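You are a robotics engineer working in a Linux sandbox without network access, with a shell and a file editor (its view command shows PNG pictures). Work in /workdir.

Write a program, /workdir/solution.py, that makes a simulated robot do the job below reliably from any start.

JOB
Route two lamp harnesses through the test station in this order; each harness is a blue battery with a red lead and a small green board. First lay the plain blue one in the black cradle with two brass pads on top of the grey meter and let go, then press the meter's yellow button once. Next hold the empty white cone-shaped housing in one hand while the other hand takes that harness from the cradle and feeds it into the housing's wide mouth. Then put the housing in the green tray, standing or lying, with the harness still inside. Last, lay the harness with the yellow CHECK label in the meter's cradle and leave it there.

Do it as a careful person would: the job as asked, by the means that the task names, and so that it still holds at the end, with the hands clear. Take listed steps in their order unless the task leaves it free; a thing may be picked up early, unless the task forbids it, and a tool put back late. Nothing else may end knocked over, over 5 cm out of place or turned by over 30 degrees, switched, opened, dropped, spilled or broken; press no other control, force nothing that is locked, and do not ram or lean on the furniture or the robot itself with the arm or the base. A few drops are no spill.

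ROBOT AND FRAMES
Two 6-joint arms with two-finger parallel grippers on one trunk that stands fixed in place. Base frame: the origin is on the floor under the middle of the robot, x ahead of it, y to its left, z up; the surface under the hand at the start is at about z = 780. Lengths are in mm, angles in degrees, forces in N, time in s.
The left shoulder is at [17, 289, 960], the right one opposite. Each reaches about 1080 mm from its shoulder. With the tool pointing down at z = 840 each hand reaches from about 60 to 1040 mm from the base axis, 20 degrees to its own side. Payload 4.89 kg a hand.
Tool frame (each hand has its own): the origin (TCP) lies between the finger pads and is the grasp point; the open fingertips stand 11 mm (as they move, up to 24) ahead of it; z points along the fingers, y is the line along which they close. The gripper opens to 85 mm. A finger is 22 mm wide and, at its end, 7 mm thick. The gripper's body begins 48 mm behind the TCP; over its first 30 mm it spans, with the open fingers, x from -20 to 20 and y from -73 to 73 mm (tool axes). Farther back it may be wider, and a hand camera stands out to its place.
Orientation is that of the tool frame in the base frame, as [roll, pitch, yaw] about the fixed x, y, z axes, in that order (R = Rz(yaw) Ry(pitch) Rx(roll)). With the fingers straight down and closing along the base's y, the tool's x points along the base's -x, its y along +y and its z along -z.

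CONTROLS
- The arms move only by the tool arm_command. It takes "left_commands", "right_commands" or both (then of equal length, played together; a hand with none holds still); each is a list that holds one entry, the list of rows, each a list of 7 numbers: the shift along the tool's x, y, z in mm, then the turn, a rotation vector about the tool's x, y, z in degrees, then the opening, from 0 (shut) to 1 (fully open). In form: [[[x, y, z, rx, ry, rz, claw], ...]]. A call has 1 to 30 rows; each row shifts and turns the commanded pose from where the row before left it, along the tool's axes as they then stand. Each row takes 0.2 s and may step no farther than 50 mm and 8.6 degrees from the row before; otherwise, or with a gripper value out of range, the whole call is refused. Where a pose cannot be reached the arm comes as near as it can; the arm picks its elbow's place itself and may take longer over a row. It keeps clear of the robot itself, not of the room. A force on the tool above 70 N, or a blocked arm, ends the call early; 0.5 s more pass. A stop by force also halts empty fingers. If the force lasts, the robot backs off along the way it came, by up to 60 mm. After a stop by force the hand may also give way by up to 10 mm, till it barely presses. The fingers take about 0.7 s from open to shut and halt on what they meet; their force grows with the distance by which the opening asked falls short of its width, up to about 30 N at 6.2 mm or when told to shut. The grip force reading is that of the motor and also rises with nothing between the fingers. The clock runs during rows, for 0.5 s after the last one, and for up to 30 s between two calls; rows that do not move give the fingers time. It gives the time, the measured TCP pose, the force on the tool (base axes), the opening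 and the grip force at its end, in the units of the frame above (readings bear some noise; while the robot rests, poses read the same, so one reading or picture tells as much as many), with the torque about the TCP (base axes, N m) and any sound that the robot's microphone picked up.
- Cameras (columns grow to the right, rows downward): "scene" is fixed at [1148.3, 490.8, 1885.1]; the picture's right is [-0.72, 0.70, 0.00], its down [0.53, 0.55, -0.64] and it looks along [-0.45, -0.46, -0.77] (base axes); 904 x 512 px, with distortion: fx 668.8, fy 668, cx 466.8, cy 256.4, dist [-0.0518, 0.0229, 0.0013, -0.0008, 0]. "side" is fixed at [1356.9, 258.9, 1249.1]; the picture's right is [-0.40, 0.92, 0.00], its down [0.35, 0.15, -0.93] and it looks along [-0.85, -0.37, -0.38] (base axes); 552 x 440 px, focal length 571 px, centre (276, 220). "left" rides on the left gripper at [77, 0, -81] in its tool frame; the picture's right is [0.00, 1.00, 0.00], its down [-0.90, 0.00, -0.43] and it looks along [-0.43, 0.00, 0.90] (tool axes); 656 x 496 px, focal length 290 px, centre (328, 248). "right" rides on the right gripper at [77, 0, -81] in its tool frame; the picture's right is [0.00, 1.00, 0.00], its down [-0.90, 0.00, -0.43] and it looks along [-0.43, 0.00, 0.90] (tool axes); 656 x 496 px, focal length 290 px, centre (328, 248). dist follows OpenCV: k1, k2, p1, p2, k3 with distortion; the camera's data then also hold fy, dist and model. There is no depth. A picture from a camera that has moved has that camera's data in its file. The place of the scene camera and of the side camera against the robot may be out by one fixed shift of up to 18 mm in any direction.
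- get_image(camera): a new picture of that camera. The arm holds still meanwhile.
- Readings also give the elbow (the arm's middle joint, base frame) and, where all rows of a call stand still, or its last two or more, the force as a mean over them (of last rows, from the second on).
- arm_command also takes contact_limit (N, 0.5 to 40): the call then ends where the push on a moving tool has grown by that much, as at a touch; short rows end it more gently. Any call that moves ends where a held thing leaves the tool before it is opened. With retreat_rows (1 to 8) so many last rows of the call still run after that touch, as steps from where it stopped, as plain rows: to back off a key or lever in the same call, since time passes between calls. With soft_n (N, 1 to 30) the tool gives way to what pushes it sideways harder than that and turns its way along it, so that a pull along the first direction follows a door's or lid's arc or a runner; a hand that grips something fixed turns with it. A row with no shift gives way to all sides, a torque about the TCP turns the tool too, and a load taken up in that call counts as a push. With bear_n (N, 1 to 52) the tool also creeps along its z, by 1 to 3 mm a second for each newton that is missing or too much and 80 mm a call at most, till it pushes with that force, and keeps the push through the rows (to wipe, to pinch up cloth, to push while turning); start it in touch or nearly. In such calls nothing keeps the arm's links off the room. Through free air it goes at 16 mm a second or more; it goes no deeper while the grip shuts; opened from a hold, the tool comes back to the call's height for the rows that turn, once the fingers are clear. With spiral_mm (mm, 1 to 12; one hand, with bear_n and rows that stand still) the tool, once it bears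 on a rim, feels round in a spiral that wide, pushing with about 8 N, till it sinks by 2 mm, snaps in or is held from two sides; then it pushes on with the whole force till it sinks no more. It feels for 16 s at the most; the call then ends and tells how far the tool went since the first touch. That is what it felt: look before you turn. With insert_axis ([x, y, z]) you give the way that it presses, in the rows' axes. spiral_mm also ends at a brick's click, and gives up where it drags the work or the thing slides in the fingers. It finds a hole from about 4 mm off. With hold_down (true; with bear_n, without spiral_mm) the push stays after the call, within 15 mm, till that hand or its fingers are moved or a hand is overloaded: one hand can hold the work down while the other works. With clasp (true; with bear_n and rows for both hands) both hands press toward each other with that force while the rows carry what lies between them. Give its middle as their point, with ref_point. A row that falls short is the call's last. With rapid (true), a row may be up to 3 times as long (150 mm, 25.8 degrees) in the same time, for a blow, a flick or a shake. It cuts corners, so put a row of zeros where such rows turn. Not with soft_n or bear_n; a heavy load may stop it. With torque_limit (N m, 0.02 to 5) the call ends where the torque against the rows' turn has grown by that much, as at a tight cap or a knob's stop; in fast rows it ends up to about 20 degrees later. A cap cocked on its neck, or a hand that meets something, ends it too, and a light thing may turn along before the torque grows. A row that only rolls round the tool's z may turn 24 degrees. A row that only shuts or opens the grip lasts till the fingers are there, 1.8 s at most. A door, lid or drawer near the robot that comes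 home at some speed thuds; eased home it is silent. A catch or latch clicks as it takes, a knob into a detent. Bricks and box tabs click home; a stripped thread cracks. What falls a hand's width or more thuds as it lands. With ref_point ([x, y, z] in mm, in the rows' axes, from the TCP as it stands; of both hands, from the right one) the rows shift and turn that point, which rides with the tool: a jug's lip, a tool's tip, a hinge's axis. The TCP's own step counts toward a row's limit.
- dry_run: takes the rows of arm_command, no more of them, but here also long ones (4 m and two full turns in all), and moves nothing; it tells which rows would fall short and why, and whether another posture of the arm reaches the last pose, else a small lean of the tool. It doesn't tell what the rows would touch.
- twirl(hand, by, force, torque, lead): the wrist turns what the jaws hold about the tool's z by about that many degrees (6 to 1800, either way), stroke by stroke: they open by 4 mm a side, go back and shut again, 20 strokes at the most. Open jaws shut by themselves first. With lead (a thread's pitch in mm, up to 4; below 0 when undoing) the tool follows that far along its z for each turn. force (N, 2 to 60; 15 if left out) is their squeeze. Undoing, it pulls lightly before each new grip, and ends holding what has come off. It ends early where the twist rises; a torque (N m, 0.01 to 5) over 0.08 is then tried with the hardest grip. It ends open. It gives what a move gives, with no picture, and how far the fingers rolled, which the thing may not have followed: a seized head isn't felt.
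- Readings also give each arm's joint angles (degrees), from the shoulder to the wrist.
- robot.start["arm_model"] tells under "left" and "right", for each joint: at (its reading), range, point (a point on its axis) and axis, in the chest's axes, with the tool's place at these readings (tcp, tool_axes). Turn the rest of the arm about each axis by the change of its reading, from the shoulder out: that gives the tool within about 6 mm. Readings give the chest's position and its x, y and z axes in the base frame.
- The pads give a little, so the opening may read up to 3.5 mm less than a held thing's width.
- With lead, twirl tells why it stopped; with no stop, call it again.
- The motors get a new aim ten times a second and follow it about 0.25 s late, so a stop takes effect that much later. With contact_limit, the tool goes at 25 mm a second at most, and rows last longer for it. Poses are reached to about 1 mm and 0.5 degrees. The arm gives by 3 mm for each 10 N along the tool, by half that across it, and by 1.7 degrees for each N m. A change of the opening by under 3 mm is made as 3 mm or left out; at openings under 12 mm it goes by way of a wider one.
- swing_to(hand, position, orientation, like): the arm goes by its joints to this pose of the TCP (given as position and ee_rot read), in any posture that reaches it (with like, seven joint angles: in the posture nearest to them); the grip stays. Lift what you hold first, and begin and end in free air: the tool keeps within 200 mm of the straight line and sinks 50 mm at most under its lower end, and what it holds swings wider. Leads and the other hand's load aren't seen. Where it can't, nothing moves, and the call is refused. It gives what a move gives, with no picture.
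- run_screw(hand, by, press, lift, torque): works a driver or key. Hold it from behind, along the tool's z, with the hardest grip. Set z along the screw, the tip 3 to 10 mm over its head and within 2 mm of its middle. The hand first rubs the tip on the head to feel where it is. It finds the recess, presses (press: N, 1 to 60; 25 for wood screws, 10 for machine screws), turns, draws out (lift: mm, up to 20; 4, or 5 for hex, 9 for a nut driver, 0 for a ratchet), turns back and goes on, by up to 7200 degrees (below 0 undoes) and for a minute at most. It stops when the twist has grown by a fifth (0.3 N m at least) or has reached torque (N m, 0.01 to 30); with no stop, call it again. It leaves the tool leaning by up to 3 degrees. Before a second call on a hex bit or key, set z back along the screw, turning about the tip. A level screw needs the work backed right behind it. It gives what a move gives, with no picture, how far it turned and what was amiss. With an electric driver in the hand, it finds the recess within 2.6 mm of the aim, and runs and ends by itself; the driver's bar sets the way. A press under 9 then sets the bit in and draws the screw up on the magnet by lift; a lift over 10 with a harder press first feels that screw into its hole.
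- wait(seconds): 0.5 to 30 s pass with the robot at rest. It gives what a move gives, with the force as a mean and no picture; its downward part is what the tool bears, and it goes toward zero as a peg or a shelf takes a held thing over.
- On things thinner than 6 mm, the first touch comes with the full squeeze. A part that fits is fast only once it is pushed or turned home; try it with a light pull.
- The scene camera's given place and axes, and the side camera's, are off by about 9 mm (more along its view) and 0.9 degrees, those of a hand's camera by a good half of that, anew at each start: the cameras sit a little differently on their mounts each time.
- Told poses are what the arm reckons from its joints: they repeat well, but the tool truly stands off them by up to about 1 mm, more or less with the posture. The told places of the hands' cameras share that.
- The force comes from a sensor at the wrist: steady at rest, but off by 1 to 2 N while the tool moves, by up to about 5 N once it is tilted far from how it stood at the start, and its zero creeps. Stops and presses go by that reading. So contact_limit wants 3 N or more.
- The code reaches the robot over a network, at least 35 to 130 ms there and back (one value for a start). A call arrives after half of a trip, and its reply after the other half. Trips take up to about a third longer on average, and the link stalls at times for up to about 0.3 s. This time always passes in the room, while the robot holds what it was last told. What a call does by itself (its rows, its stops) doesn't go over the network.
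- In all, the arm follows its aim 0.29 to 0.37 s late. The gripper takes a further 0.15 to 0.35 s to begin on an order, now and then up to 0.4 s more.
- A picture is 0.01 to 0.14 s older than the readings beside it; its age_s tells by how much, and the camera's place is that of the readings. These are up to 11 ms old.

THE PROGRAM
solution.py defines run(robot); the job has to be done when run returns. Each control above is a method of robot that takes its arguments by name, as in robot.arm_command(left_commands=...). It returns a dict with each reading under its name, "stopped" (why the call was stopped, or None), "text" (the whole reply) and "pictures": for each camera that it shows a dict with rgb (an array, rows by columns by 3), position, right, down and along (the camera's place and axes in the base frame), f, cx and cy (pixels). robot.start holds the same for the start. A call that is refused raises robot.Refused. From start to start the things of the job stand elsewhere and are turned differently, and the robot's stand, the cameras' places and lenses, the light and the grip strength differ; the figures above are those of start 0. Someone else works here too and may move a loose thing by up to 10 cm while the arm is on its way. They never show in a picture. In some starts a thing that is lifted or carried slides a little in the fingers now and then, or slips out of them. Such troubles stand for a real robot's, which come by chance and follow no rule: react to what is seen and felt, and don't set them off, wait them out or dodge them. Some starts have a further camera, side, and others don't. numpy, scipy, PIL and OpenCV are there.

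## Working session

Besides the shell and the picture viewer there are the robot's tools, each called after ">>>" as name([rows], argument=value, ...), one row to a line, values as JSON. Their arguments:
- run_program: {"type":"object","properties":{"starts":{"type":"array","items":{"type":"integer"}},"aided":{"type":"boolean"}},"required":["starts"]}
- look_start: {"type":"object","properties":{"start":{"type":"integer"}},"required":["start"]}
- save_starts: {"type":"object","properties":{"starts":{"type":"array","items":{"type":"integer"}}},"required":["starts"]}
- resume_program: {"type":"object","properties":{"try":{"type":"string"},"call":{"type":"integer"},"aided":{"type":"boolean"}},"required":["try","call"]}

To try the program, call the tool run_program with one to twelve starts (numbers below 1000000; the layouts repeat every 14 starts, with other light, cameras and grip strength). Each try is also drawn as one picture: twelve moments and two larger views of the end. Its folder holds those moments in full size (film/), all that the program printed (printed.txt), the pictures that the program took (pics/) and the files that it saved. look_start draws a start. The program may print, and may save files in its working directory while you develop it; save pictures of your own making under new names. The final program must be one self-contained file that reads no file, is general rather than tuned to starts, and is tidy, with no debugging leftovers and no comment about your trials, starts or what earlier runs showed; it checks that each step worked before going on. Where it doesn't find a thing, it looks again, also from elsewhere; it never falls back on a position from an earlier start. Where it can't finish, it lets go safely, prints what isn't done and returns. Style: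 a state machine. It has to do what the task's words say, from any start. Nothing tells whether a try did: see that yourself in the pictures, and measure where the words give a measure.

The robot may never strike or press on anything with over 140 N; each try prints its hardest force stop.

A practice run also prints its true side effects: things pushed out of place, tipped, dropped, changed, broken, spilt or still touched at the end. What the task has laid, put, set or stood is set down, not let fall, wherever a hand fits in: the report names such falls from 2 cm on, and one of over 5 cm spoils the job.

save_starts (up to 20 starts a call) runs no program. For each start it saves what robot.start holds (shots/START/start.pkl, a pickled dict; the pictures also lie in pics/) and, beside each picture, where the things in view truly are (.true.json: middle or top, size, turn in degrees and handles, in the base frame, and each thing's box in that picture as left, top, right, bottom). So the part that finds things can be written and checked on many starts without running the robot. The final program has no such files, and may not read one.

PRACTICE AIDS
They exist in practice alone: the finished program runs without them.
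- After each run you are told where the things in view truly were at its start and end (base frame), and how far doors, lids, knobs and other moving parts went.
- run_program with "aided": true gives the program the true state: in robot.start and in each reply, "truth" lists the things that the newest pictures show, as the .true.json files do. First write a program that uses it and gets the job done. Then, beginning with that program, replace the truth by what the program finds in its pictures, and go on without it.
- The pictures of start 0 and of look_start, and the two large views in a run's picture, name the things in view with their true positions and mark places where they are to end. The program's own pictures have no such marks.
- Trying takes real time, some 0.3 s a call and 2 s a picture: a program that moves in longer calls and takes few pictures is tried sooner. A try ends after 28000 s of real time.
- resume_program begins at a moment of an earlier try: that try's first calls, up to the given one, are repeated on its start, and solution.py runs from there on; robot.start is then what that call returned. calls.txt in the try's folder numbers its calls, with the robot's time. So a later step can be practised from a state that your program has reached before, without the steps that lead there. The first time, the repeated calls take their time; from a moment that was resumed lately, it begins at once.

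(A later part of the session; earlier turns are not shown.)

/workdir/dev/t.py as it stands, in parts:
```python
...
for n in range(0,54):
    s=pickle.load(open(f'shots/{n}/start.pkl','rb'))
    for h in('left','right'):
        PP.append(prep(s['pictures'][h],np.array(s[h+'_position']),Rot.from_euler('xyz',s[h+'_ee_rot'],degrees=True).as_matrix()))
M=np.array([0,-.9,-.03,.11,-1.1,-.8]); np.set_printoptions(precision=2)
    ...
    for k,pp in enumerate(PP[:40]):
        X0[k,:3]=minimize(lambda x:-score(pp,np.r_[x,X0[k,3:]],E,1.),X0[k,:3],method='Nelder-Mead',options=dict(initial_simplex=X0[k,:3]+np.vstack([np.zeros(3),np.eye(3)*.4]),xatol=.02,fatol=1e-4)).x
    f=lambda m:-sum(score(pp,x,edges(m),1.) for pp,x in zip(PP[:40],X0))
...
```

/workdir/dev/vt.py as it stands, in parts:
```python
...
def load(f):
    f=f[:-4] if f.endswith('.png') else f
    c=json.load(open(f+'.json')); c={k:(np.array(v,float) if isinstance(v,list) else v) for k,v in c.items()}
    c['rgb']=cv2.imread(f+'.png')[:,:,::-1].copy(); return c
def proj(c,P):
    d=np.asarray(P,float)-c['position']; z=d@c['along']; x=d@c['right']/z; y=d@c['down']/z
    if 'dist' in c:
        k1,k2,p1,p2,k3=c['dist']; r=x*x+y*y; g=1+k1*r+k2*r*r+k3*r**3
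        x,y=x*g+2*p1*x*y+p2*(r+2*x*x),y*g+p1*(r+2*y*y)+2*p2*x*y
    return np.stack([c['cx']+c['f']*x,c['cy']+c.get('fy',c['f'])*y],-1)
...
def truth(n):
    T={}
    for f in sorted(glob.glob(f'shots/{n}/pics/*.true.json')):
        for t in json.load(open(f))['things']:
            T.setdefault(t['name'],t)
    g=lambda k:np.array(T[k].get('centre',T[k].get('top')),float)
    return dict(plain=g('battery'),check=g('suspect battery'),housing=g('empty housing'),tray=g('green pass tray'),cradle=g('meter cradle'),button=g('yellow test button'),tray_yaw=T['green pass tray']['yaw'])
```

View /workdir/v/a.png

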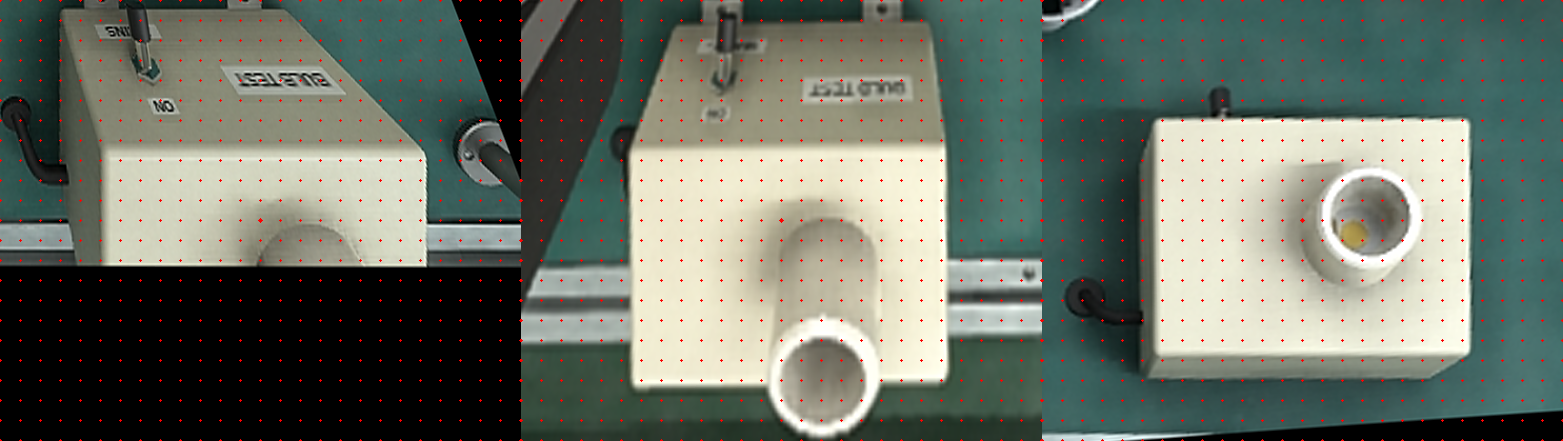

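```bash
cd /workdir; cat > src/a_head.py <<'E'
"""Route two lamp harnesses through the test station.

One hand, the feeder, lays the plain harness in the meter's cradle, presses the
button, takes the harness again and feeds it into the housing, which the other
hand, the holder, holds by its rim and then stands in the tray.  Last, the
harness with the CHECK label is laid in the cradle.

The file has four parts: seeing, the arms, planning, and the state machine.
Lengths are in mm, angles in degrees and forces in N, in the robot's base frame.
"""
from dataclasses import dataclass, replace
from enum import Enum, auto
from functools import cached_property
from itertools import product

import cv2
import numpy as np
from scipy.ndimage import map_coordinates
from scipy.optimize import minimize
from scipy.spatial.transform import Rotation

HANDS = ("left", "right")
OTHER = {"left": "right", "right": "left"}
UP = np.array([0.0, 0.0, 1.0])

# Sizes of the things.  Heights are above the bench.
BENCH = 780.0
CELL_RADIUS, CELL_HALF = 9.0, 32.5
BOARD_ENDS, BOARD_INNER, BOARD_OUTER, BOARD_TOP = (-41.0, 5.0), 15.0, 31.0, 3.7
LEAD_REACH = 51.0
HOUSING_PROFILE = ((0, 33.5), (6, 32.0), (24, 22.5), (60, 16.0), (72, 12.5))  # depth, radius
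HOUSING_HEIGHT, RIM_RADIUS, LYING_SLOPE = 72.0, 33.5, 16.3
TRAY_HALF, TRAY_HEIGHT, TRAY_FLOOR = (120.0, 85.0), 50.0, 4.0
TESTER_HALF, TESTER_HEIGHT, SOCKET_HEIGHT = (80.0, 60.0), 70.0, 115.0
# The meter's frame lies in the middle of the cradle, with x pointing away from the button.
METER_MIDDLE, METER_HALF, METER_HEIGHT = (-28.0, 0.0), (76.0, 73.0), 52.0
CRADLE_HALF, CRADLE_FLOOR, CRADLE_RIM = (34.0, 59.0), 56.0, 66.0
PAD_HALF, PAD_OFFSET = (32.0, 19.0), 29.0
BUTTON_PLACE, BUTTON_RADIUS, BUTTON_TOP = (-73.0, -45.0), 9.5, 59.3

OPEN = 85.0
FINGER_HALF = 11.0


# ---------------------------------------------------------------- geometry

def unit(v):
    v = np.asarray(v, float)
    return v / np.linalg.norm(v)


def heading(azimuth, rise=0.0):
    """The unit vector at that azimuth, raised by `rise` above level."""
    a, r = np.radians(azimuth), np.radians(rise)
    return np.array([np.cos(a) * np.cos(r), np.sin(a) * np.cos(r), np.sin(r)])


def azimuth_of(v):
    return float(np.degrees(np.arctan2(v[1], v[0])))


def angle_between(a, b):
    return float(np.degrees(np.arccos(np.clip(unit(a) @ unit(b), -1, 1))))


def turn(axis, degrees):
    return Rotation.from_rotvec(np.asarray(axis, float) * np.radians(degrees)).as_matrix()


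def frame(z, x):
    """The frame with that z axis whose x axis is as near to `x` as can be."""
    z = unit(z)
    x = unit(x - z * (x @ z))
    return np.column_stack([x, np.cross(z, x), z])


def leaning(azimuth, tilt):
    """Tool axes that point down, swung out by `tilt` toward the azimuth, camera uppermost."""
    return frame(heading(azimuth, tilt - 90), heading(azimuth, tilt))


def at_height(xy, height):
    return np.array([xy[0], xy[1], BENCH + height])


def fingertip(gap):
    """How far the fingertips stand ahead of the TCP at that opening."""
    return float(np.interp(gap, [0, 20, 35, 60, 85], [24.0, 23.7, 22.5, 18.5, 11.0]))


def rings(origin, axis, profile, n=16):
    """Points of a body of revolution; the profile lists (distance along the axis, radius)."""
    axes = frame(axis, np.roll(axis, 1) * [1, -1, 1] + [0.1, 0.2, 0.3])
    a = np.linspace(0, 2 * np.pi, n, endpoint=False)
    circle = np.outer(np.cos(a), axes[:, 0]) + np.outer(np.sin(a), axes[:, 1])
    return np.vstack([origin + d * axis + r * circle for d, r in profile])


def rectangle(centre, yaw, half):
    x, y = heading(yaw) * half[0], heading(yaw + 90) * half[1]
    return centre + np.array([x + y, x - y, -x - y, -x + y])


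# ---------------------------------------------------------------- the things

@dataclass(frozen=True)
class Harness:
    centre: np.ndarray
    axis: np.ndarray            # from the lead end to the free end
    side: float = 1.0           # +1 with the board to the right of the axis, -1 to its left
    spread: float = BOARD_OUTER  # how far the board stands out from the axis
    labelled: bool = False

    def parts(self):
        return [rings(self.centre, self.axis, [(-CELL_HALF, CELL_RADIUS), (CELL_HALF, CELL_RADIUS)])]

    def outline(self):
        """Corner points of battery, board and lead as the harness lies."""
        across = self.side * unit(np.cross(self.axis, UP))
        corners = list(product((-CELL_HALF, CELL_HALF), (-CELL_RADIUS, CELL_RADIUS)))
        corners += [(u, self.spread) for u in BOARD_ENDS] + [(-LEAD_REACH, 13.0)]
        return np.array([self.centre + u * self.axis + v * across for u, v in corners])


@dataclass(frozen=True)
class Housing:
    mouth: np.ndarray           # the middle of the rim
    axis: np.ndarray            # out of the mouth

    @property
    def centre(self):
        return self.mouth - self.axis * HOUSING_HEIGHT / 2

    def parts(self):
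        return [rings(self.mouth, -self.axis, piece, 24)
                for piece in (HOUSING_PROFILE[:3], HOUSING_PROFILE[2:])]


@dataclass(frozen=True)
class Box:
    """Something upright and rectangular on the bench."""
    centre: np.ndarray
    yaw: float
    half: tuple
    height: float

    def local(self, points):
        d = np.asarray(points)[..., :2] - self.centre[:2]
        return np.stack([d @ heading(self.yaw)[:2], d @ heading(self.yaw + 90)[:2]], -1)

    def place(self, xy, height):
        return at_height(self.centre + xy[0] * heading(self.yaw) + xy[1] * heading(self.yaw + 90), height)

    def covers(self, point, margin=0.0):
        return bool(np.all(np.abs(self.local(point)) < np.array(self.half) - margin))

    def parts(self):
        return [np.vstack([rectangle(at_height(self.centre, h), self.yaw, self.half) for h in (0, self.height)])]

    def distance(self, points):
        d = np.concatenate([np.abs(self.local(points)) - self.half,
                            points[..., 2:] - BENCH - self.height], -1)
        return np.linalg.norm(np.maximum(d, 0), axis=-1) + np.minimum(d.max(-1), 0)

    def walls(self, thickness):
        x, y = self.half
        sides = [((s * (x + thickness / 2), 0), (thickness / 2, y + thickness)) for s in (-1, 1)]
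        sides += [((0, s * (y + thickness / 2)), (x + thickness, thickness / 2)) for s in (-1, 1)]
        return [Box(self.place(xy, 0), self.yaw, half, self.height) for xy, half in sides]


@dataclass(frozen=True)
class Meter:
    cradle: Box
    button: np.ndarray          # the middle of its top

    @classmethod
    def at(cls, xy, yaw):
        cradle = Box(at_height(xy, CRADLE_FLOOR), yaw, CRADLE_HALF, CRADLE_RIM)
        return cls(cradle, cradle.place(BUTTON_PLACE, BUTTON_TOP))

    @property
    def centre(self):
        return self.cradle.centre

    @property
    def body(self):
        return Box(self.cradle.place(METER_MIDDLE, 0), self.cradle.yaw, METER_HALF, METER_HEIGHT)

    def parts(self):
        pads = [rectangle(self.cradle.place((0, s * PAD_OFFSET), CRADLE_FLOOR), self.cradle.yaw, PAD_HALF)
                for s in (-1, 1)]
        return pads + [rings(self.button, -UP, [(0, BUTTON_RADIUS), (BUTTON_TOP - METER_HEIGHT, BUTTON_RADIUS)])]


@dataclass
class Bench:
    """What is known to stand or lie on the bench; None for what is unknown or in a hand."""
    meter: Meter = None
    tester: Box = None
    tray: Box = None
    housing: Housing = None
    plain: Harness = None
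    suspect: Harness = None

    def tops(self):
        """The raised surfaces on which something may lie, highest first, with their heights."""
        tops = [(self.tester, TESTER_HEIGHT)] if self.tester else []
        tops += [(self.meter.cradle, CRADLE_FLOOR), (self.meter.body, METER_HEIGHT)] if self.meter else []
        return tops + ([(self.tray, TRAY_FLOOR)] if self.tray else [])

    def floor_under(self, point):
        return next((height for box, height in self.tops() if box.covers(point)), 0.0)

    def floor_along(self, view, point, lift):
        """Where something seen at `point` rests, with its middle `lift` above its support."""
        for box, height in self.tops():
            spot = view.slide(point, BENCH + height + lift)
            if box.covers(spot):
                return spot
        return view.slide(point, BENCH + lift)

    def obstacles(self):
        boxes = []
        if self.meter:
            boxes += [self.meter.body, *self.meter.cradle.walls(5),
                      Box(self.meter.button, 0, (BUTTON_RADIUS,) * 2, BUTTON_TOP)]
        if self.tester:
            x, y = TESTER_HALF
            boxes += [self.tester, replace(self.tester, half=(x - 25, y - 30), height=SOCKET_HEIGHT),
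                      replace(self.tester, half=(x, y + 28), height=48)]      # socket, switch
        if self.tray:
            boxes += replace(self.tray, half=(TRAY_HALF[0] - 6, TRAY_HALF[1] - 6)).walls(6)
        if self.housing:
            h = self.housing
            half = (RIM_RADIUS + 12 * (1 - abs(h.axis[2])), RIM_RADIUS - 2)
            boxes.append(Box(h.centre, azimuth_of(h.axis), half, h.centre[2] - BENCH + 40))
        for harness in filter(None, (self.plain, self.suspect)):
            boxes.append(Box(harness.centre, azimuth_of(harness.axis), (CELL_HALF, CELL_RADIUS),
                             harness.centre[2] - BENCH + CELL_RADIUS))
        return boxes

E
cat > src/b_vision.py <<'E'

# ---------------------------------------------------------------- seeing

def ramp(x, low, high):
    return np.clip((x - low) / (high - low), 0, 1).astype(np.float32)


def sample(image, pixels):
    return map_coordinates(image, [pixels[..., 1] - 0.5, pixels[..., 0] - 0.5], order=1, mode="nearest")


def climb(score, start, steps, tolerance=0.02):
    """Maximise the score near `start`; return the best parameters and their score."""
    start, steps = np.asarray(start, float), np.asarray(steps, float)
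    simplex = np.vstack([np.zeros(len(start)), np.eye(len(start))])
    best = minimize(lambda x: -score(start + x * steps), simplex[0], method="Nelder-Mead",
                    options={"initial_simplex": simplex, "xatol": tolerance, "fatol": 1e-3})
    return start + best.x * steps, -best.fun


class Camera:
    """What stays the same from picture to picture: colour cast and mounting error."""

    def __init__(self, picture):
        small = cv2.resize(picture["rgb"], None, fx=0.125, fy=0.125, interpolation=cv2.INTER_AREA)
        logs = np.log(small.reshape(-1, 3) + 1.0)
        logs = logs[(logs.min(1) > np.log(15)) & (logs.max(1) < np.log(245))]
        tints, grey = logs - logs.mean(1, keepdims=True), np.zeros(3)
        for radius in (0.25, 0.2, 0.15, 0.12, 0.1, 0.08, 0.08):
            near = np.linalg.norm(tints - grey, axis=1) < radius
            if near.any():
                grey = np.median(tints[near], axis=0)
        self.gains = np.exp(-grey).astype(np.float32)
        self.error = np.zeros(6)    # shift and turn, in the camera's own axes

    def calibrate(self, picture, tcp, axes):
        """Find the mounting error from the edges of the open fingers; tell whether they matched."""
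        y, tip = OPEN / 2, fingertip(OPEN)
        rear, inner, outer = tip - 36.6, y + 1.6, y + 6.7
        # from, to, number of points, the way to the brighter side, whether that side is sure
        edges = [((11, inner, rear + 1), (11, inner, tip - 3), 12, (0, 1, 0), True),
                 ((11, outer, rear + 1), (11, outer, tip - 12), 10, (0, -1, 0), True),
                 ((6.6, inner + 1, rear), (6.6, outer - 1, rear), 6, (1, 0, 0), True),
                 ((8, y, tip), (-8, y, tip), 6, (0, 0, -1), False),
                 ((-11, y, tip - 4), (-11, y, rear + 3), 8, (1, 0, 0), False),
                 ((9.3, y + 1, tip - 0.8), (9.3, outer - 1, tip - 0.8), 6, (-1, 0, -1), False)]
        marks, sure = [], []
        for (start, end, n, inward, known), mirror in product(edges, ([1, 1, 1], [1, -1, 1])):
            for point in np.linspace(start, end, n):
                marks.append(np.array([point, point + unit(np.subtract(end, start)), point + inward]) * mirror)
                sure.append(known)
        marks, sure = tcp + np.array(marks) @ axes.T, np.array(sure)
        view = View(picture, self)
        light = np.log(picture["rgb"].mean(2).astype(np.float32) + 10)
        smooth = {blur: cv2.GaussianBlur(light, (0, 0), blur) for blur in (2.0, 1.0)}

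        def match(error, blur):
            view.mount(error)
            on, along, inward = np.moveaxis(view.project(marks), 1, 0)
            normal = (along - on)[:, ::-1] * [1, -1]
            normal *= (blur * np.sign(np.sum(normal * (inward - on), 1)) / np.linalg.norm(normal, axis=1))[:, None]
            step = sample(smooth[blur], on + normal) - sample(smooth[blur], on - normal)
            step = np.where(sure, step, np.abs(step))
            return np.mean(step / (np.abs(step) + 0.4)) - 0.002 * error[3:] @ error[3:]

        grid = np.arange(-12, 12.1, 1.5)
        error = max((np.array([*shift, 0, 0, 0]) for shift in product(grid, grid, np.arange(-18, 18.1, 3))),
                    key=lambda e: match(e, 2.0))
        for blur in (2.0, 1.0):
            error, quality = climb(lambda e: match(e, blur), error, [0.5] * 6, 0.04)
        if quality > 0.36:
            self.error = error
        return quality > 0.36


class View:
    """One picture, with its projection and maps (0 to 1) of the colours that matter."""

    def __init__(self, picture, camera, spheres=()):
        self.picture, self.gains = picture, camera.gains
        self.size = np.array(picture["rgb"].shape[1::-1])
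        self.focal = np.array([picture["f"], picture.get("fy", picture["f"])], float)
        self.middle = np.array([picture["cx"], picture["cy"]], float)
        self.mount(camera.error)
        self.hidden = np.zeros(self.size[::-1], np.uint8)
        for *centre, radius in spheres:
            depth = (centre - self.position) @ self.axes[2]
            pixel = self.project(np.array(centre))
            if depth > radius + 5 and np.abs(pixel).max() < 3000:
                cv2.circle(self.hidden, tuple(map(int, pixel)), int(radius * self.focal[0] / depth), 1, -1)

    def mount(self, error):
        told = np.array([self.picture[k] for k in ("right", "down", "along")], float)
        self.position = np.asarray(self.picture["position"], float) + error[:3] @ told
        self.axes = turn(error[3:], 1).T @ told

    def project(self, points):
        d = (points - self.position) @ self.axes.T
        flat = d[..., :2] / np.maximum(d[..., 2:], 1.0)
        if self.picture.get("dist") is not None:
            k1, k2, p1, p2, k3 = self.picture["dist"]
            x, y = flat[..., 0], flat[..., 1]
            r = np.minimum(x * x + y * y, 1.2)
            bend = 1 + r * (k1 + r * (k2 + r * k3))
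            flat = np.stack([x * bend + 2 * p1 * x * y + p2 * (r + 2 * x * x),
                             y * bend + 2 * p2 * x * y + p1 * (r + 2 * y * y)], -1)
        return flat * self.focal + self.middle

    def slide(self, point, z):
        """The place at height z on the line of sight through `point`."""
        ray = point - self.position
        return self.position + ray * (z - self.position[2]) / ray[2]

    def scale(self, point):
        """Pixels for each mm at that place."""
        return self.focal[0] / max((point - self.position) @ self.axes[2], 20.0)

    def shows(self, pixels):
        inside = np.all((pixels > 1) & (pixels < self.size - 1), -1)
        index = np.clip(pixels, 0, self.size - 1).astype(int)
        return inside & (self.hidden[index[..., 1], index[..., 0]] == 0)

    def share(self, colour, points):
        """How much of that colour lies on the points, counting hidden points as none."""
        pixels = self.project(points)
        return float(np.mean(sample(self.colours[colour], pixels) * self.shows(pixels)))

    @cached_property
    def colours(self):
        rgb = cv2.GaussianBlur(self.picture["rgb"].astype(np.float32), (0, 0), 0.7) * self.gains
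        light = rgb[..., 1]
        red, blue = (np.log((rgb[..., k] + 4) / (light + 4)) for k in (0, 2))
        yellow = ramp(-blue, 0.2, 0.45) * ramp(red, -0.25, -0.1) * ramp(light, 30, 50)
        grey = ramp(-np.hypot(red + 0.03, blue - 0.06), -0.24, -0.14)
        return {"blue": ramp(blue - red, 0.55, 1.05) * ramp(blue, 0.1, 0.3),
                "yellow": yellow,
                "brass": np.maximum(yellow, ramp(light, 170, 210) * ramp(-blue, -0.04, 0.04)),
                "red": ramp(red, 0.1, 0.7) * ramp(blue, -0.4, -0.25),
                "green": ramp(-blue, 0.1, 0.26) * ramp(-red, 0.25, 0.45),
                "white": grey * ramp(light, 45, 90),
                "beige": ramp(-np.hypot(red, blue + 0.04), -0.26, -0.16) * ramp(light, 55, 90)}

    def contrast(self, parts, colours, band):
        """How well the outline of these convex parts follows the edges of the colours, up to 1."""
        sides, hulls = [], []
        for part in parts:
            hull = cv2.convexHull(self.project(part).astype(np.float32))[:, 0].astype(float)
            edge = np.roll(hull, -1, 0) - hull
            length = np.linalg.norm(edge, axis=1) + 1e-9
            normal = edge[:, ::-1] * [1, -1] / length[:, None]
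            ends = np.cumsum(length)
            walk = (np.arange(64) + 0.5) / 64 * ends[-1]
            k = np.searchsorted(ends, walk)
            points = hull[k] + edge[k] * (1 - (ends[k] - walk) / length[k])[:, None]
            sides.append((points - band * normal[k], points + band * normal[k], np.full(64, ends[-1])))
            hulls.append((normal, np.sum(normal * hull, 1)))
        inner, outer, weight = (np.concatenate(s) for s in zip(*sides))
        for normal, offset in hulls:
            weight = weight * ((outer @ normal.T - offset).max(1) > 0)
        step = np.max([sample(self.colours[c], inner) - sample(self.colours[c], outer) for c in colours], 0)
        seen = weight * (self.shows(inner) & self.shows(outer))
        return float(step @ seen / max(seen.sum(), 0.6 * weight.sum(), 1e-9))

    def fit(self, model, starts, steps, colours, blur):
        """Fit model(parameters) to the picture from the best of the starts; return it and its quality.

        `blur` (mm) tells how far off the starts may be.
        """
        scale = self.scale(model(starts[0]).centre)
        wide, narrow = max(blur * scale, 2.0), max(blur * scale / 4, 1.5)

        def score(band):
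            return lambda x: self.contrast(model(x).parts(), colours, band)

        rough, quality = climb(score(wide), max(starts, key=score(wide)), steps, 0.1)
        if quality < 0.3:
            return model(rough), quality
        best, quality = climb(score(narrow), rough, np.array(steps) / 4, 0.1)
        return model(best), quality

    def spots(self, colours, height, inner, outer, near, count):
        """Places at that height where a patch of the colours, about `inner` wide, stands alone."""
        cell = inner / 4
        middle, reach = (np.array([680.0, 0.0]), 520.0) if near is None else (near[:2], 170.0)
        line = np.arange(-reach - outer, reach + outer, cell)
        grid = np.stack(np.broadcast_arrays(middle[0] + line[:, None], middle[1] + line, BENCH + height), -1)
        pixels = self.project(grid)
        paint = np.max([sample(self.colours[c], pixels) for c in colours], 0) * self.shows(pixels)
        answer = cv2.blur(paint, (5, 5)) - cv2.blur(paint, (int(outer / cell) | 1,) * 2)
        answer[np.abs(grid[..., :2] - middle).max(-1) > reach] = 0
        found = []
        while len(found) < count and answer.max() > 0.12:
            spot = grid[np.unravel_index(answer.argmax(), answer.shape)]
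            found.append(spot)
            answer[np.linalg.norm(grid - spot, axis=-1) < outer / 3] = 0
        return found


def best_of(fits, least):
    thing, quality = max(fits, key=lambda f: f[1], default=(None, 0.0))
    return thing if quality > least else None


def find_box(view, half, height, colour, near, least):
    def model(x):
        return Box(at_height(x, 0), x[2], half, height)

    spots = view.spots([colour], height, 1.5 * half[1], 4.5 * half[0], near, 2)
    return best_of([view.fit(model, [(*view.slide(s, BENCH + height / 2)[:2], yaw) for yaw in range(0, 180, 15)],
                             (12, 12, 8), [colour], 16) for s in spots], least)


def find_tray(view, bench, near=None):
    return find_box(view, TRAY_HALF, TRAY_HEIGHT, "green", near, 0.5)


def find_tester(view, bench, near=None):
    return find_box(view, TESTER_HALF, TESTER_HEIGHT, "beige", near, 0.45)


def find_meter(view, bench, near=None):
    fits = [view.fit(lambda x: Meter.at(x, x[2]),
                     [(*(s + d * heading(yaw + 90))[:2], yaw)
                      for yaw in range(-180, 180, 15) for d in (-PAD_OFFSET, -12, 0, 12, PAD_OFFSET)],
                     (5, 5, 5), ["brass"], 7)
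            for s in view.spots(["brass"], CRADLE_FLOOR, 50, 170, near, 4)]
    meter = best_of([f for f in fits if view.share("yellow", f[0].button[None]) > 0.5], 0.5)
    if meter:
        button, _ = climb(lambda xy: view.contrast(replace(meter, button=at_height(xy, BUTTON_TOP)).parts()[2:],
                                                   ["yellow"], 2.0), meter.button[:2], (1, 1))
        meter = replace(meter, button=at_height(button, BUTTON_TOP))
    return meter


def find_housing(view, bench, near=None, fallen=False):
    """The housing standing mouth up or, if it may have fallen, also lying or upside down."""
    fits = []
    for spot in view.spots(["white"], 45, 45, 130, near, 8 if near is None else 4):
        floor = bench.floor_along(view, spot, 45)[2] - BENCH - 45
        seen = view.slide(spot, BENCH + floor + HOUSING_HEIGHT / 2)[:2]

        def lying(x):
            axis = heading(x[2], LYING_SLOPE)
            return Housing(at_height(x, floor + RIM_RADIUS * np.cos(np.radians(LYING_SLOPE))) + 30 * axis * [1, 1, 0],
                           axis)

        starts = [seen + d for d in product((-10, 0, 10), repeat=2)]
        fits.append(view.fit(lambda x: Housing(at_height(x, floor + HOUSING_HEIGHT), UP), starts, (5, 5), ["white"], 7))
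        if fallen:
            fits.append(view.fit(lambda x: Housing(at_height(x, floor), -UP), starts, (5, 5), ["white"], 7))
            fits.append(view.fit(lying, [(*xy, yaw) for xy in starts for yaw in range(0, 360, 20)],
                                 (5, 5, 10), ["white"], 7))
    return best_of(fits, 0.4)


def find_harness(view, bench, near=None, labelled=False):
    fits = []
    for spot in view.spots(["blue"], CELL_RADIUS, 14, 75, near, 8):
        spot = bench.floor_along(view, spot, CELL_RADIUS)
        starts = [(*(spot + d * heading(yaw))[:2], yaw) for yaw in range(0, 360, 15) for d in (0, 13, 26)]
        harness, quality = view.fit(lambda x: Harness(np.array([x[0], x[1], spot[2]]), heading(x[2])),
                                    starts, (3, 3, 6), ["blue", "yellow"], 5)
        ends, waist = ([harness.centre + d * harness.axis for d in stations]
                       for stations in ((-27, -25, 25, 27), range(-14, 15, 2)))
        if (view.share("blue", np.array(ends)) > 0.4
                and view.share("yellow" if labelled else "blue", np.array(waist)) > 0.4):
            fits.append((harness, quality))
    harness = best_of(fits, 0.45)
    return harness and with_lead(view, replace(harness, labelled=labelled))


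def with_lead(view, harness):
    """Tell the ends of a lying battery apart by the red lead, and see where its board is."""
    across = np.cross(harness.axis, UP)
    u, v = np.meshgrid(np.arange(-60.0, 60.1), np.arange(-55.0, 55.1))
    pixels = view.project(harness.centre + u[..., None] * harness.axis + v[..., None] * across - 4 * UP)
    red, green = (sample(view.colours[c], pixels) * view.shows(pixels) for c in ("red", "green"))
    red *= (np.abs(u) > CELL_HALF) & (np.abs(v) < 36)
    if red.sum() < 2:
        return None
    end = np.sign(np.sum(red * np.sign(u)))
    side = np.sign(np.sum(red * (u * end > 0) * v)) or 1.0
    board = (v * side)[(green > 0.5) & (v * side > CELL_RADIUS)]
    spread = np.percentile(board, 98) if 150 < board.size < 1000 else BOARD_OUTER
    return replace(harness, axis=-end * harness.axis, side=-end * side, spread=float(spread))

E
cat > dev/tv.py <<'E'
import sys,time,pickle; sys.path.insert(0,'dev')
import vt
exec(open('src/a_head.py').read()+open('src/b_vision.py').read())
_bo=best_of; Q=[]
def best_of(fits,least):
    Q.append(sorted([round(f[1],2) for f in fits])[::-1][:2]); return _bo(fits,least)
for n in map(int,sys.argv[1:]):
    s=pickle.load(open(f'shots/{n}/start.pkl','rb')); T=vt.truth(n); T['meter']=T['cradle']; T['tester']=T['cradle']+[-5,270,0]
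    for cam in('scene','left','right'):
        pic=s['pictures'][cam]; C=Camera(pic); t0=time.time()
        if cam!='scene':
            if not C.calibrate(pic,np.array(s[cam+'_position']),Rotation.from_euler('xyz',s[cam+'_ee_rot'],degrees=True).as_matrix()): print('CALFAIL')
        v=View(pic,C); b=Bench(); out=[]
        for k,f in dict(meter=find_meter,tester=find_tester,tray=find_tray,housing=find_housing,plain=find_harness,check=lambda v,b:find_harness(v,b,labelled=True)).items():
            th=f(v,b); q=Q[-1]
            if th is None: out.append(f'{k[:2]} --{q[:1]}')
            else:
                e=np.linalg.norm((th.centre-T[k])[:2]); bad=e>35 or (k in('plain','check') and (th.axis[0]<.9 or th.side<0))
                out.append(f"{k[:2]} {'BAD' if bad else ''}{e:.0f}{q}")
        print(n,cam[:2],' '.join(out).replace('0.','.').replace(', ',' '),f'{time.time()-t0:.1f}s')
E
python3 dev/tv.py 0 1 2 3 4 5 6 7 8 9 10 11 12 13 17 48
```

```text
0 sc me 11[np.float64(.9)] te --[np.float64(.16)] tr 14[np.float64(.88) np.float64(.87)] ho 14[np.float64(.92) np.float64(.3)] pl 12[np.float64(.85) np.float64(.85)] ch 13[np.float64(.79) np.float64(.79)] 1.3s
0 le me --[] te --[np.float64(.2)] tr 3[np.float64(1.0) np.float64(.02)] ho 4[np.float64(.79) np.float64(.79)] pl 3[np.float64(.65) np.float64(.61)] ch 3[np.float64(.75) np.float64(.75)] 1.2s
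0 ri me --[np.float64(.3)] te --[np.float64(.24)] tr --[np.float64(.15)] ho 0[np.float64(.64) np.float64(.24)] pl 2[np.float64(.76) np.float64(.76)] ch 2[np.float64(.82) np.float64(.82)] 1.3s
1 sc me 24[np.float64(.78) np.float64(.14)] te --[np.float64(.36)] tr --[np.float64(.44)] ho --[np.float64(.31)] pl 25[np.float64(.79) np.float64(.79)] ch 26[np.float64(.81) np.float64(.79)] 1.3s
1 le me --[] te 27[np.float64(.46) np.float64(.27)] tr --[np.float64(.06)] ho 2[np.float64(.65) np.float64(.65)] pl --[] ch --[] 1.2s
1 ri me 7[np.float64(.55)] te --[np.float64(.28)] tr --[np.float64(.48)] ho 2[np.float64(.57) np.float64(.26)] pl --[np.float64(.39)] ch 4[np.float64(.69) np.float64(.67)] 1.4s
2 sc me --[] te --[np.float64(.15)] tr 30[np.float64(.73)] ho 23[np.float64(.76) np.float64(.29)] pl 23[np.float64(.9) np.float64(.9)] ch 22[np.float64(.83) np.float64(.81)] 1.3s
2 le me --[] te --[np.float64(.19)] tr 6[np.float64(1.0)] ho --[np.float64(.27)] pl 9[np.float64(.7) np.float64(.7)] ch 8[np.float64(.73) np.float64(.73)] 1.4s
2 ri me --[] te --[np.float64(.25)] tr BAD36[np.float64(.6) np.float64(.18)] ho 3[np.float64(.61) np.float64(.26)] pl 2[np.float64(.8) np.float64(.8)] ch --[] 1.0s
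3 sc me 9[np.float64(.83)] te --[np.float64(.41)] tr --[np.float64(.41)] ho 8[np.float64(.85) np.float64(.37)] pl 8[np.float64(.85) np.float64(.84)] ch 8[np.float64(.82) np.float64(.82)] 1.4s
3 le me --[] te 4[np.float64(.74) np.float64(.24)] tr --[] ho 3[np.float64(.62) np.float64(.29)] pl --[] ch 3[np.float64(.67) np.float64(.66)] 1.1s
3 ri me 7[np.float64(.65)] te --[np.float64(.21)] tr 4[np.float64(1.0) np.float64(.22)] ho 3[np.float64(.77) np.float64(.28)] pl 4[np.float64(.77) np.float64(.77)] ch 5[np.float64(.73) np.float64(.72)] 1.5s
4 sc me 20[np.float64(.92)] te --[np.float64(.37)] tr 21[np.float64(.99) np.float64(.99)] ho --[np.float64(.31)] pl 17[np.float64(.69) np.float64(.69)] ch 14[np.float64(.63) np.float64(.59)] 1.4s
4 le me --[] te --[np.float64(.27)] tr --[np.float64(.18)] ho --[np.float64(.24)] pl --[] ch 2[np.float64(.68) np.float64(.68)] 1.3s
4 ri me --[] te --[np.float64(.28)] tr --[np.float64(.36)] ho 1[np.float64(.85) np.float64(.21)] pl 1[np.float64(.59) np.float64(.58)] ch --[] 1.1s
5 sc me 16[np.float64(.72)] te 20[np.float64(.72) np.float64(.07)] tr 25[np.float64(.5)] ho --[np.float64(.26)] pl 22[np.float64(.78) np.float64(.77)] ch 23[np.float64(.74) np.float64(.73)] 1.0s
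5 le me --[] te --[np.float64(.34)] tr --[np.float64(.23)] ho 2[np.float64(.5) np.float64(.28)] pl --[] ch 1[np.float64(.67) np.float64(.66)] 1.3s
5 ri me 5[np.float64(.74)] te --[np.float64(.32)] tr 3[np.float64(1.0) np.float64(.14)] ho 5[np.float64(.72) np.float64(.27)] pl 4[np.float64(.71) np.float64(.68)] ch 3[np.float64(.78) np.float64(.77)] 1.4s
6 sc me 11[np.float64(.74)] te --[np.float64(.43)] tr 18[np.float64(.98) np.float64(.3)] ho --[np.float64(.19)] pl 16[np.float64(.93) np.float64(.91)] ch 16[np.float64(.81) np.float64(.81)] 1.4s
6 le me --[] te --[np.float64(.27)] tr 6[np.float64(.85) np.float64(.27)] ho 3[np.float64(.93) np.float64(.23)] pl 5[np.float64(.69) np.float64(.67)] ch 4[np.float64(.76) np.float64(.74)] 1.4s
6 ri me --[] te --[np.float64(.22)] tr 3[np.float64(.81) np.float64(.04)] ho --[np.float64(.27)] pl 3[np.float64(.65) np.float64(.59)] ch 4[np.float64(.67) np.float64(.65)] 1.4s
7 sc me --[] te BAD39[np.float64(.78) np.float64(.24)] tr BAD39[np.float64(.75) np.float64(.38)] ho --[np.float64(.28)] pl BAD36[np.float64(.77) np.float64(.77)] ch BAD38[np.float64(.71) np.float64(.7)] 1.3s
7 le me --[] te --[np.float64(.43)] tr 4[np.float64(.88) np.float64(.19)] ho 3[np.float64(.85) np.float64(.23)] pl --[] ch 3[np.float64(.7) np.float64(.69)] 1.2s
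7 ri me --[] te --[np.float64(.32)] tr --[np.float64(.13)] ho --[np.float64(.26)] pl 2[np.float64(.83) np.float64(.83)] ch --[] 1.0s
8 sc me 6[np.float64(.92)] te --[np.float64(.28)] tr 13[np.float64(.99) np.float64(.1)] ho 11[np.float64(.74) np.float64(.36)] pl 7[np.float64(.73) np.float64(.73)] ch 7[np.float64(.66) np.float64(.65)] 1.3s
8 le me --[] te 3[np.float64(.71) np.float64(.05)] tr --[np.float64(.18)] ho 12[np.float64(.67) np.float64(.67)] pl --[] ch 3[np.float64(.67) np.float64(.65)] 1.2s
8 ri me --[np.float64(.37)] te --[np.float64(.23)] tr BAD41[np.float64(.6) np.float64(.15)] ho 5[np.float64(.65) np.float64(.29)] pl 4[np.float64(.55) np.float64(.55)] ch 4[np.float64(.7) np.float64(.68)] 1.5s
9 sc me 11[np.float64(.83)] te BAD47[np.float64(.58) np.float64(.35)] tr 16[np.float64(.9)] ho --[np.float64(.36)] pl 18[np.float64(.83) np.float64(.83)] ch 21[np.float64(.75) np.float64(.74)] 1.1s
9 le me --[] te --[np.float64(.22)] tr --[np.float64(.36)] ho 5[np.float64(.97) np.float64(.32)] pl --[] ch 1[np.float64(.77) np.float64(.76)] 1.2s
9 ri me 3[np.float64(.68)] te --[np.float64(.33)] tr 1[np.float64(1.0) np.float64(.15)] ho 4[np.float64(.86) np.float64(.26)] pl 3[np.float64(.79) np.float64(.76)] ch 3[np.float64(.78) np.float64(.77)] 1.5s
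10 sc me 10[np.float64(.91)] te --[np.float64(.2)] tr 11[np.float64(.99) np.float64(.29)] ho 11[np.float64(.83) np.float64(.28)] pl 6[np.float64(.75) np.float64(.75)] ch 6[np.float64(.79) np.float64(.77)] 1.0s
10 le me --[] te 7[np.float64(.74) np.float64(.25)] tr --[np.float64(.21)] ho 7[np.float64(.94) np.float64(.3)] pl --[] ch 5[np.float64(.69) np.float64(.68)] 1.2s
10 ri me 6[np.float64(.64)] te --[np.float64(.31)] tr --[np.float64(.24)] ho --[np.float64(.23)] pl --[] ch --[] 0.7s
11 sc me 19[np.float64(.68)] te --[np.float64(.4)] tr 25[np.float64(.78)] ho 20[np.float64(.77) np.float64(.25)] pl 21[np.float64(.78) np.float64(.77)] ch 22[np.float64(.79) np.float64(.78)] 1.1s
11 le me --[np.float64(.46)] te 3[np.float64(.76) np.float64(.1)] tr --[np.float64(.08)] ho 2[np.float64(.63) np.float64(.38)] pl 1[np.float64(.64) np.float64(.64)] ch 1[np.float64(.67) np.float64(.64)] 1.2s
11 ri me 2[np.float64(.56)] te --[np.float64(.31)] tr 1[np.float64(1.0)] ho --[np.float64(.26)] pl 2[np.float64(.76) np.float64(.74)] ch 2[np.float64(.68) np.float64(.67)] 1.5s
12 sc me 10[np.float64(.84)] te 10[np.float64(.79) np.float64(.1)] tr 8[np.float64(.95) np.float64(.51)] ho --[np.float64(.23)] pl 9[np.float64(.8) np.float64(.8)] ch 8[np.float64(.78) np.float64(.77)] 1.3s
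12 le me 6[np.float64(.64)] te --[np.float64(.32)] tr --[np.float64(.24)] ho --[np.float64(.28)] pl 4[np.float64(.59) np.float64(.58)] ch 5[np.float64(.66)] 1.4s
12 ri me 5[np.float64(.73)] te --[np.float64(.23)] tr 0[np.float64(1.0)] ho --[np.float64(.32)] pl 4[np.float64(.68) np.float64(.68)] ch 4[np.float64(.65) np.float64(.65)] 1.4s
13 sc me 9[np.float64(.65)] te --[np.float64(.4)] tr 15[np.float64(.99)] ho 15[np.float64(.58) np.float64(.23)] pl 11[np.float64(.78) np.float64(.77)] ch 11[np.float64(.77) np.float64(.75)] 1.1s
13 le me --[] te --[np.float64(.42)] tr --[np.float64(.05)] ho --[np.float64(.26)] pl --[] ch --[] 1.2s
13 ri me 5[np.float64(.56)] te --[np.float64(.24)] tr 2[np.float64(.77) np.float64(.09)] ho 2[np.float64(.74) np.float64(.25)] pl 3[np.float64(.67) np.float64(.65)] ch 4[np.float64(.68) np.float64(.66)] 1.4s
17 sc me --[] te 35[np.float64(.6) np.float64(.3)] tr 29[np.float64(.88) np.float64(.3)] ho 27[np.float64(.73) np.float64(.39)] pl 25[np.float64(.86) np.float64(.86)] ch 24[np.float64(.75) np.float64(.75)] 1.3s
17 le me --[] te --[np.float64(.36)] tr --[np.float64(.23)] ho --[np.float64(.33)] pl --[] ch 1[np.float64(.73) np.float64(.72)] 1.1s
17 ri me --[] te --[np.float64(.24)] tr BAD38[np.float64(.65) np.float64(.33)] ho 3[np.float64(.58) np.float64(.26)] pl 1[np.float64(.63) np.float64(.59)] ch --[] 1.2s
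48 sc me 10[np.float64(.53)] te --[np.float64(.24)] tr 22[np.float64(.51) np.float64(.07)] ho 5[np.float64(.92) np.float64(.29)] pl 11[np.float64(.91) np.float64(.9)] ch 9[np.float64(.87) np.float64(.84)] 1.3s
48 le me --[] te --[np.float64(.29)] tr --[np.float64(.09)] ho 2[np.float64(.87) np.float64(.24)] pl --[] ch --[] 1.1s
48 ri me --[np.float64(.41)] te --[np.float64(.16)] tr 3[np.float64(.81) np.float64(.13)] ho 4[np.float64(.45) np.float64(.28)] pl 3[np.float64(.7) np.float64(.69)] ch 4[np.float64(.78) np.float64(.77)] 1.2s
```

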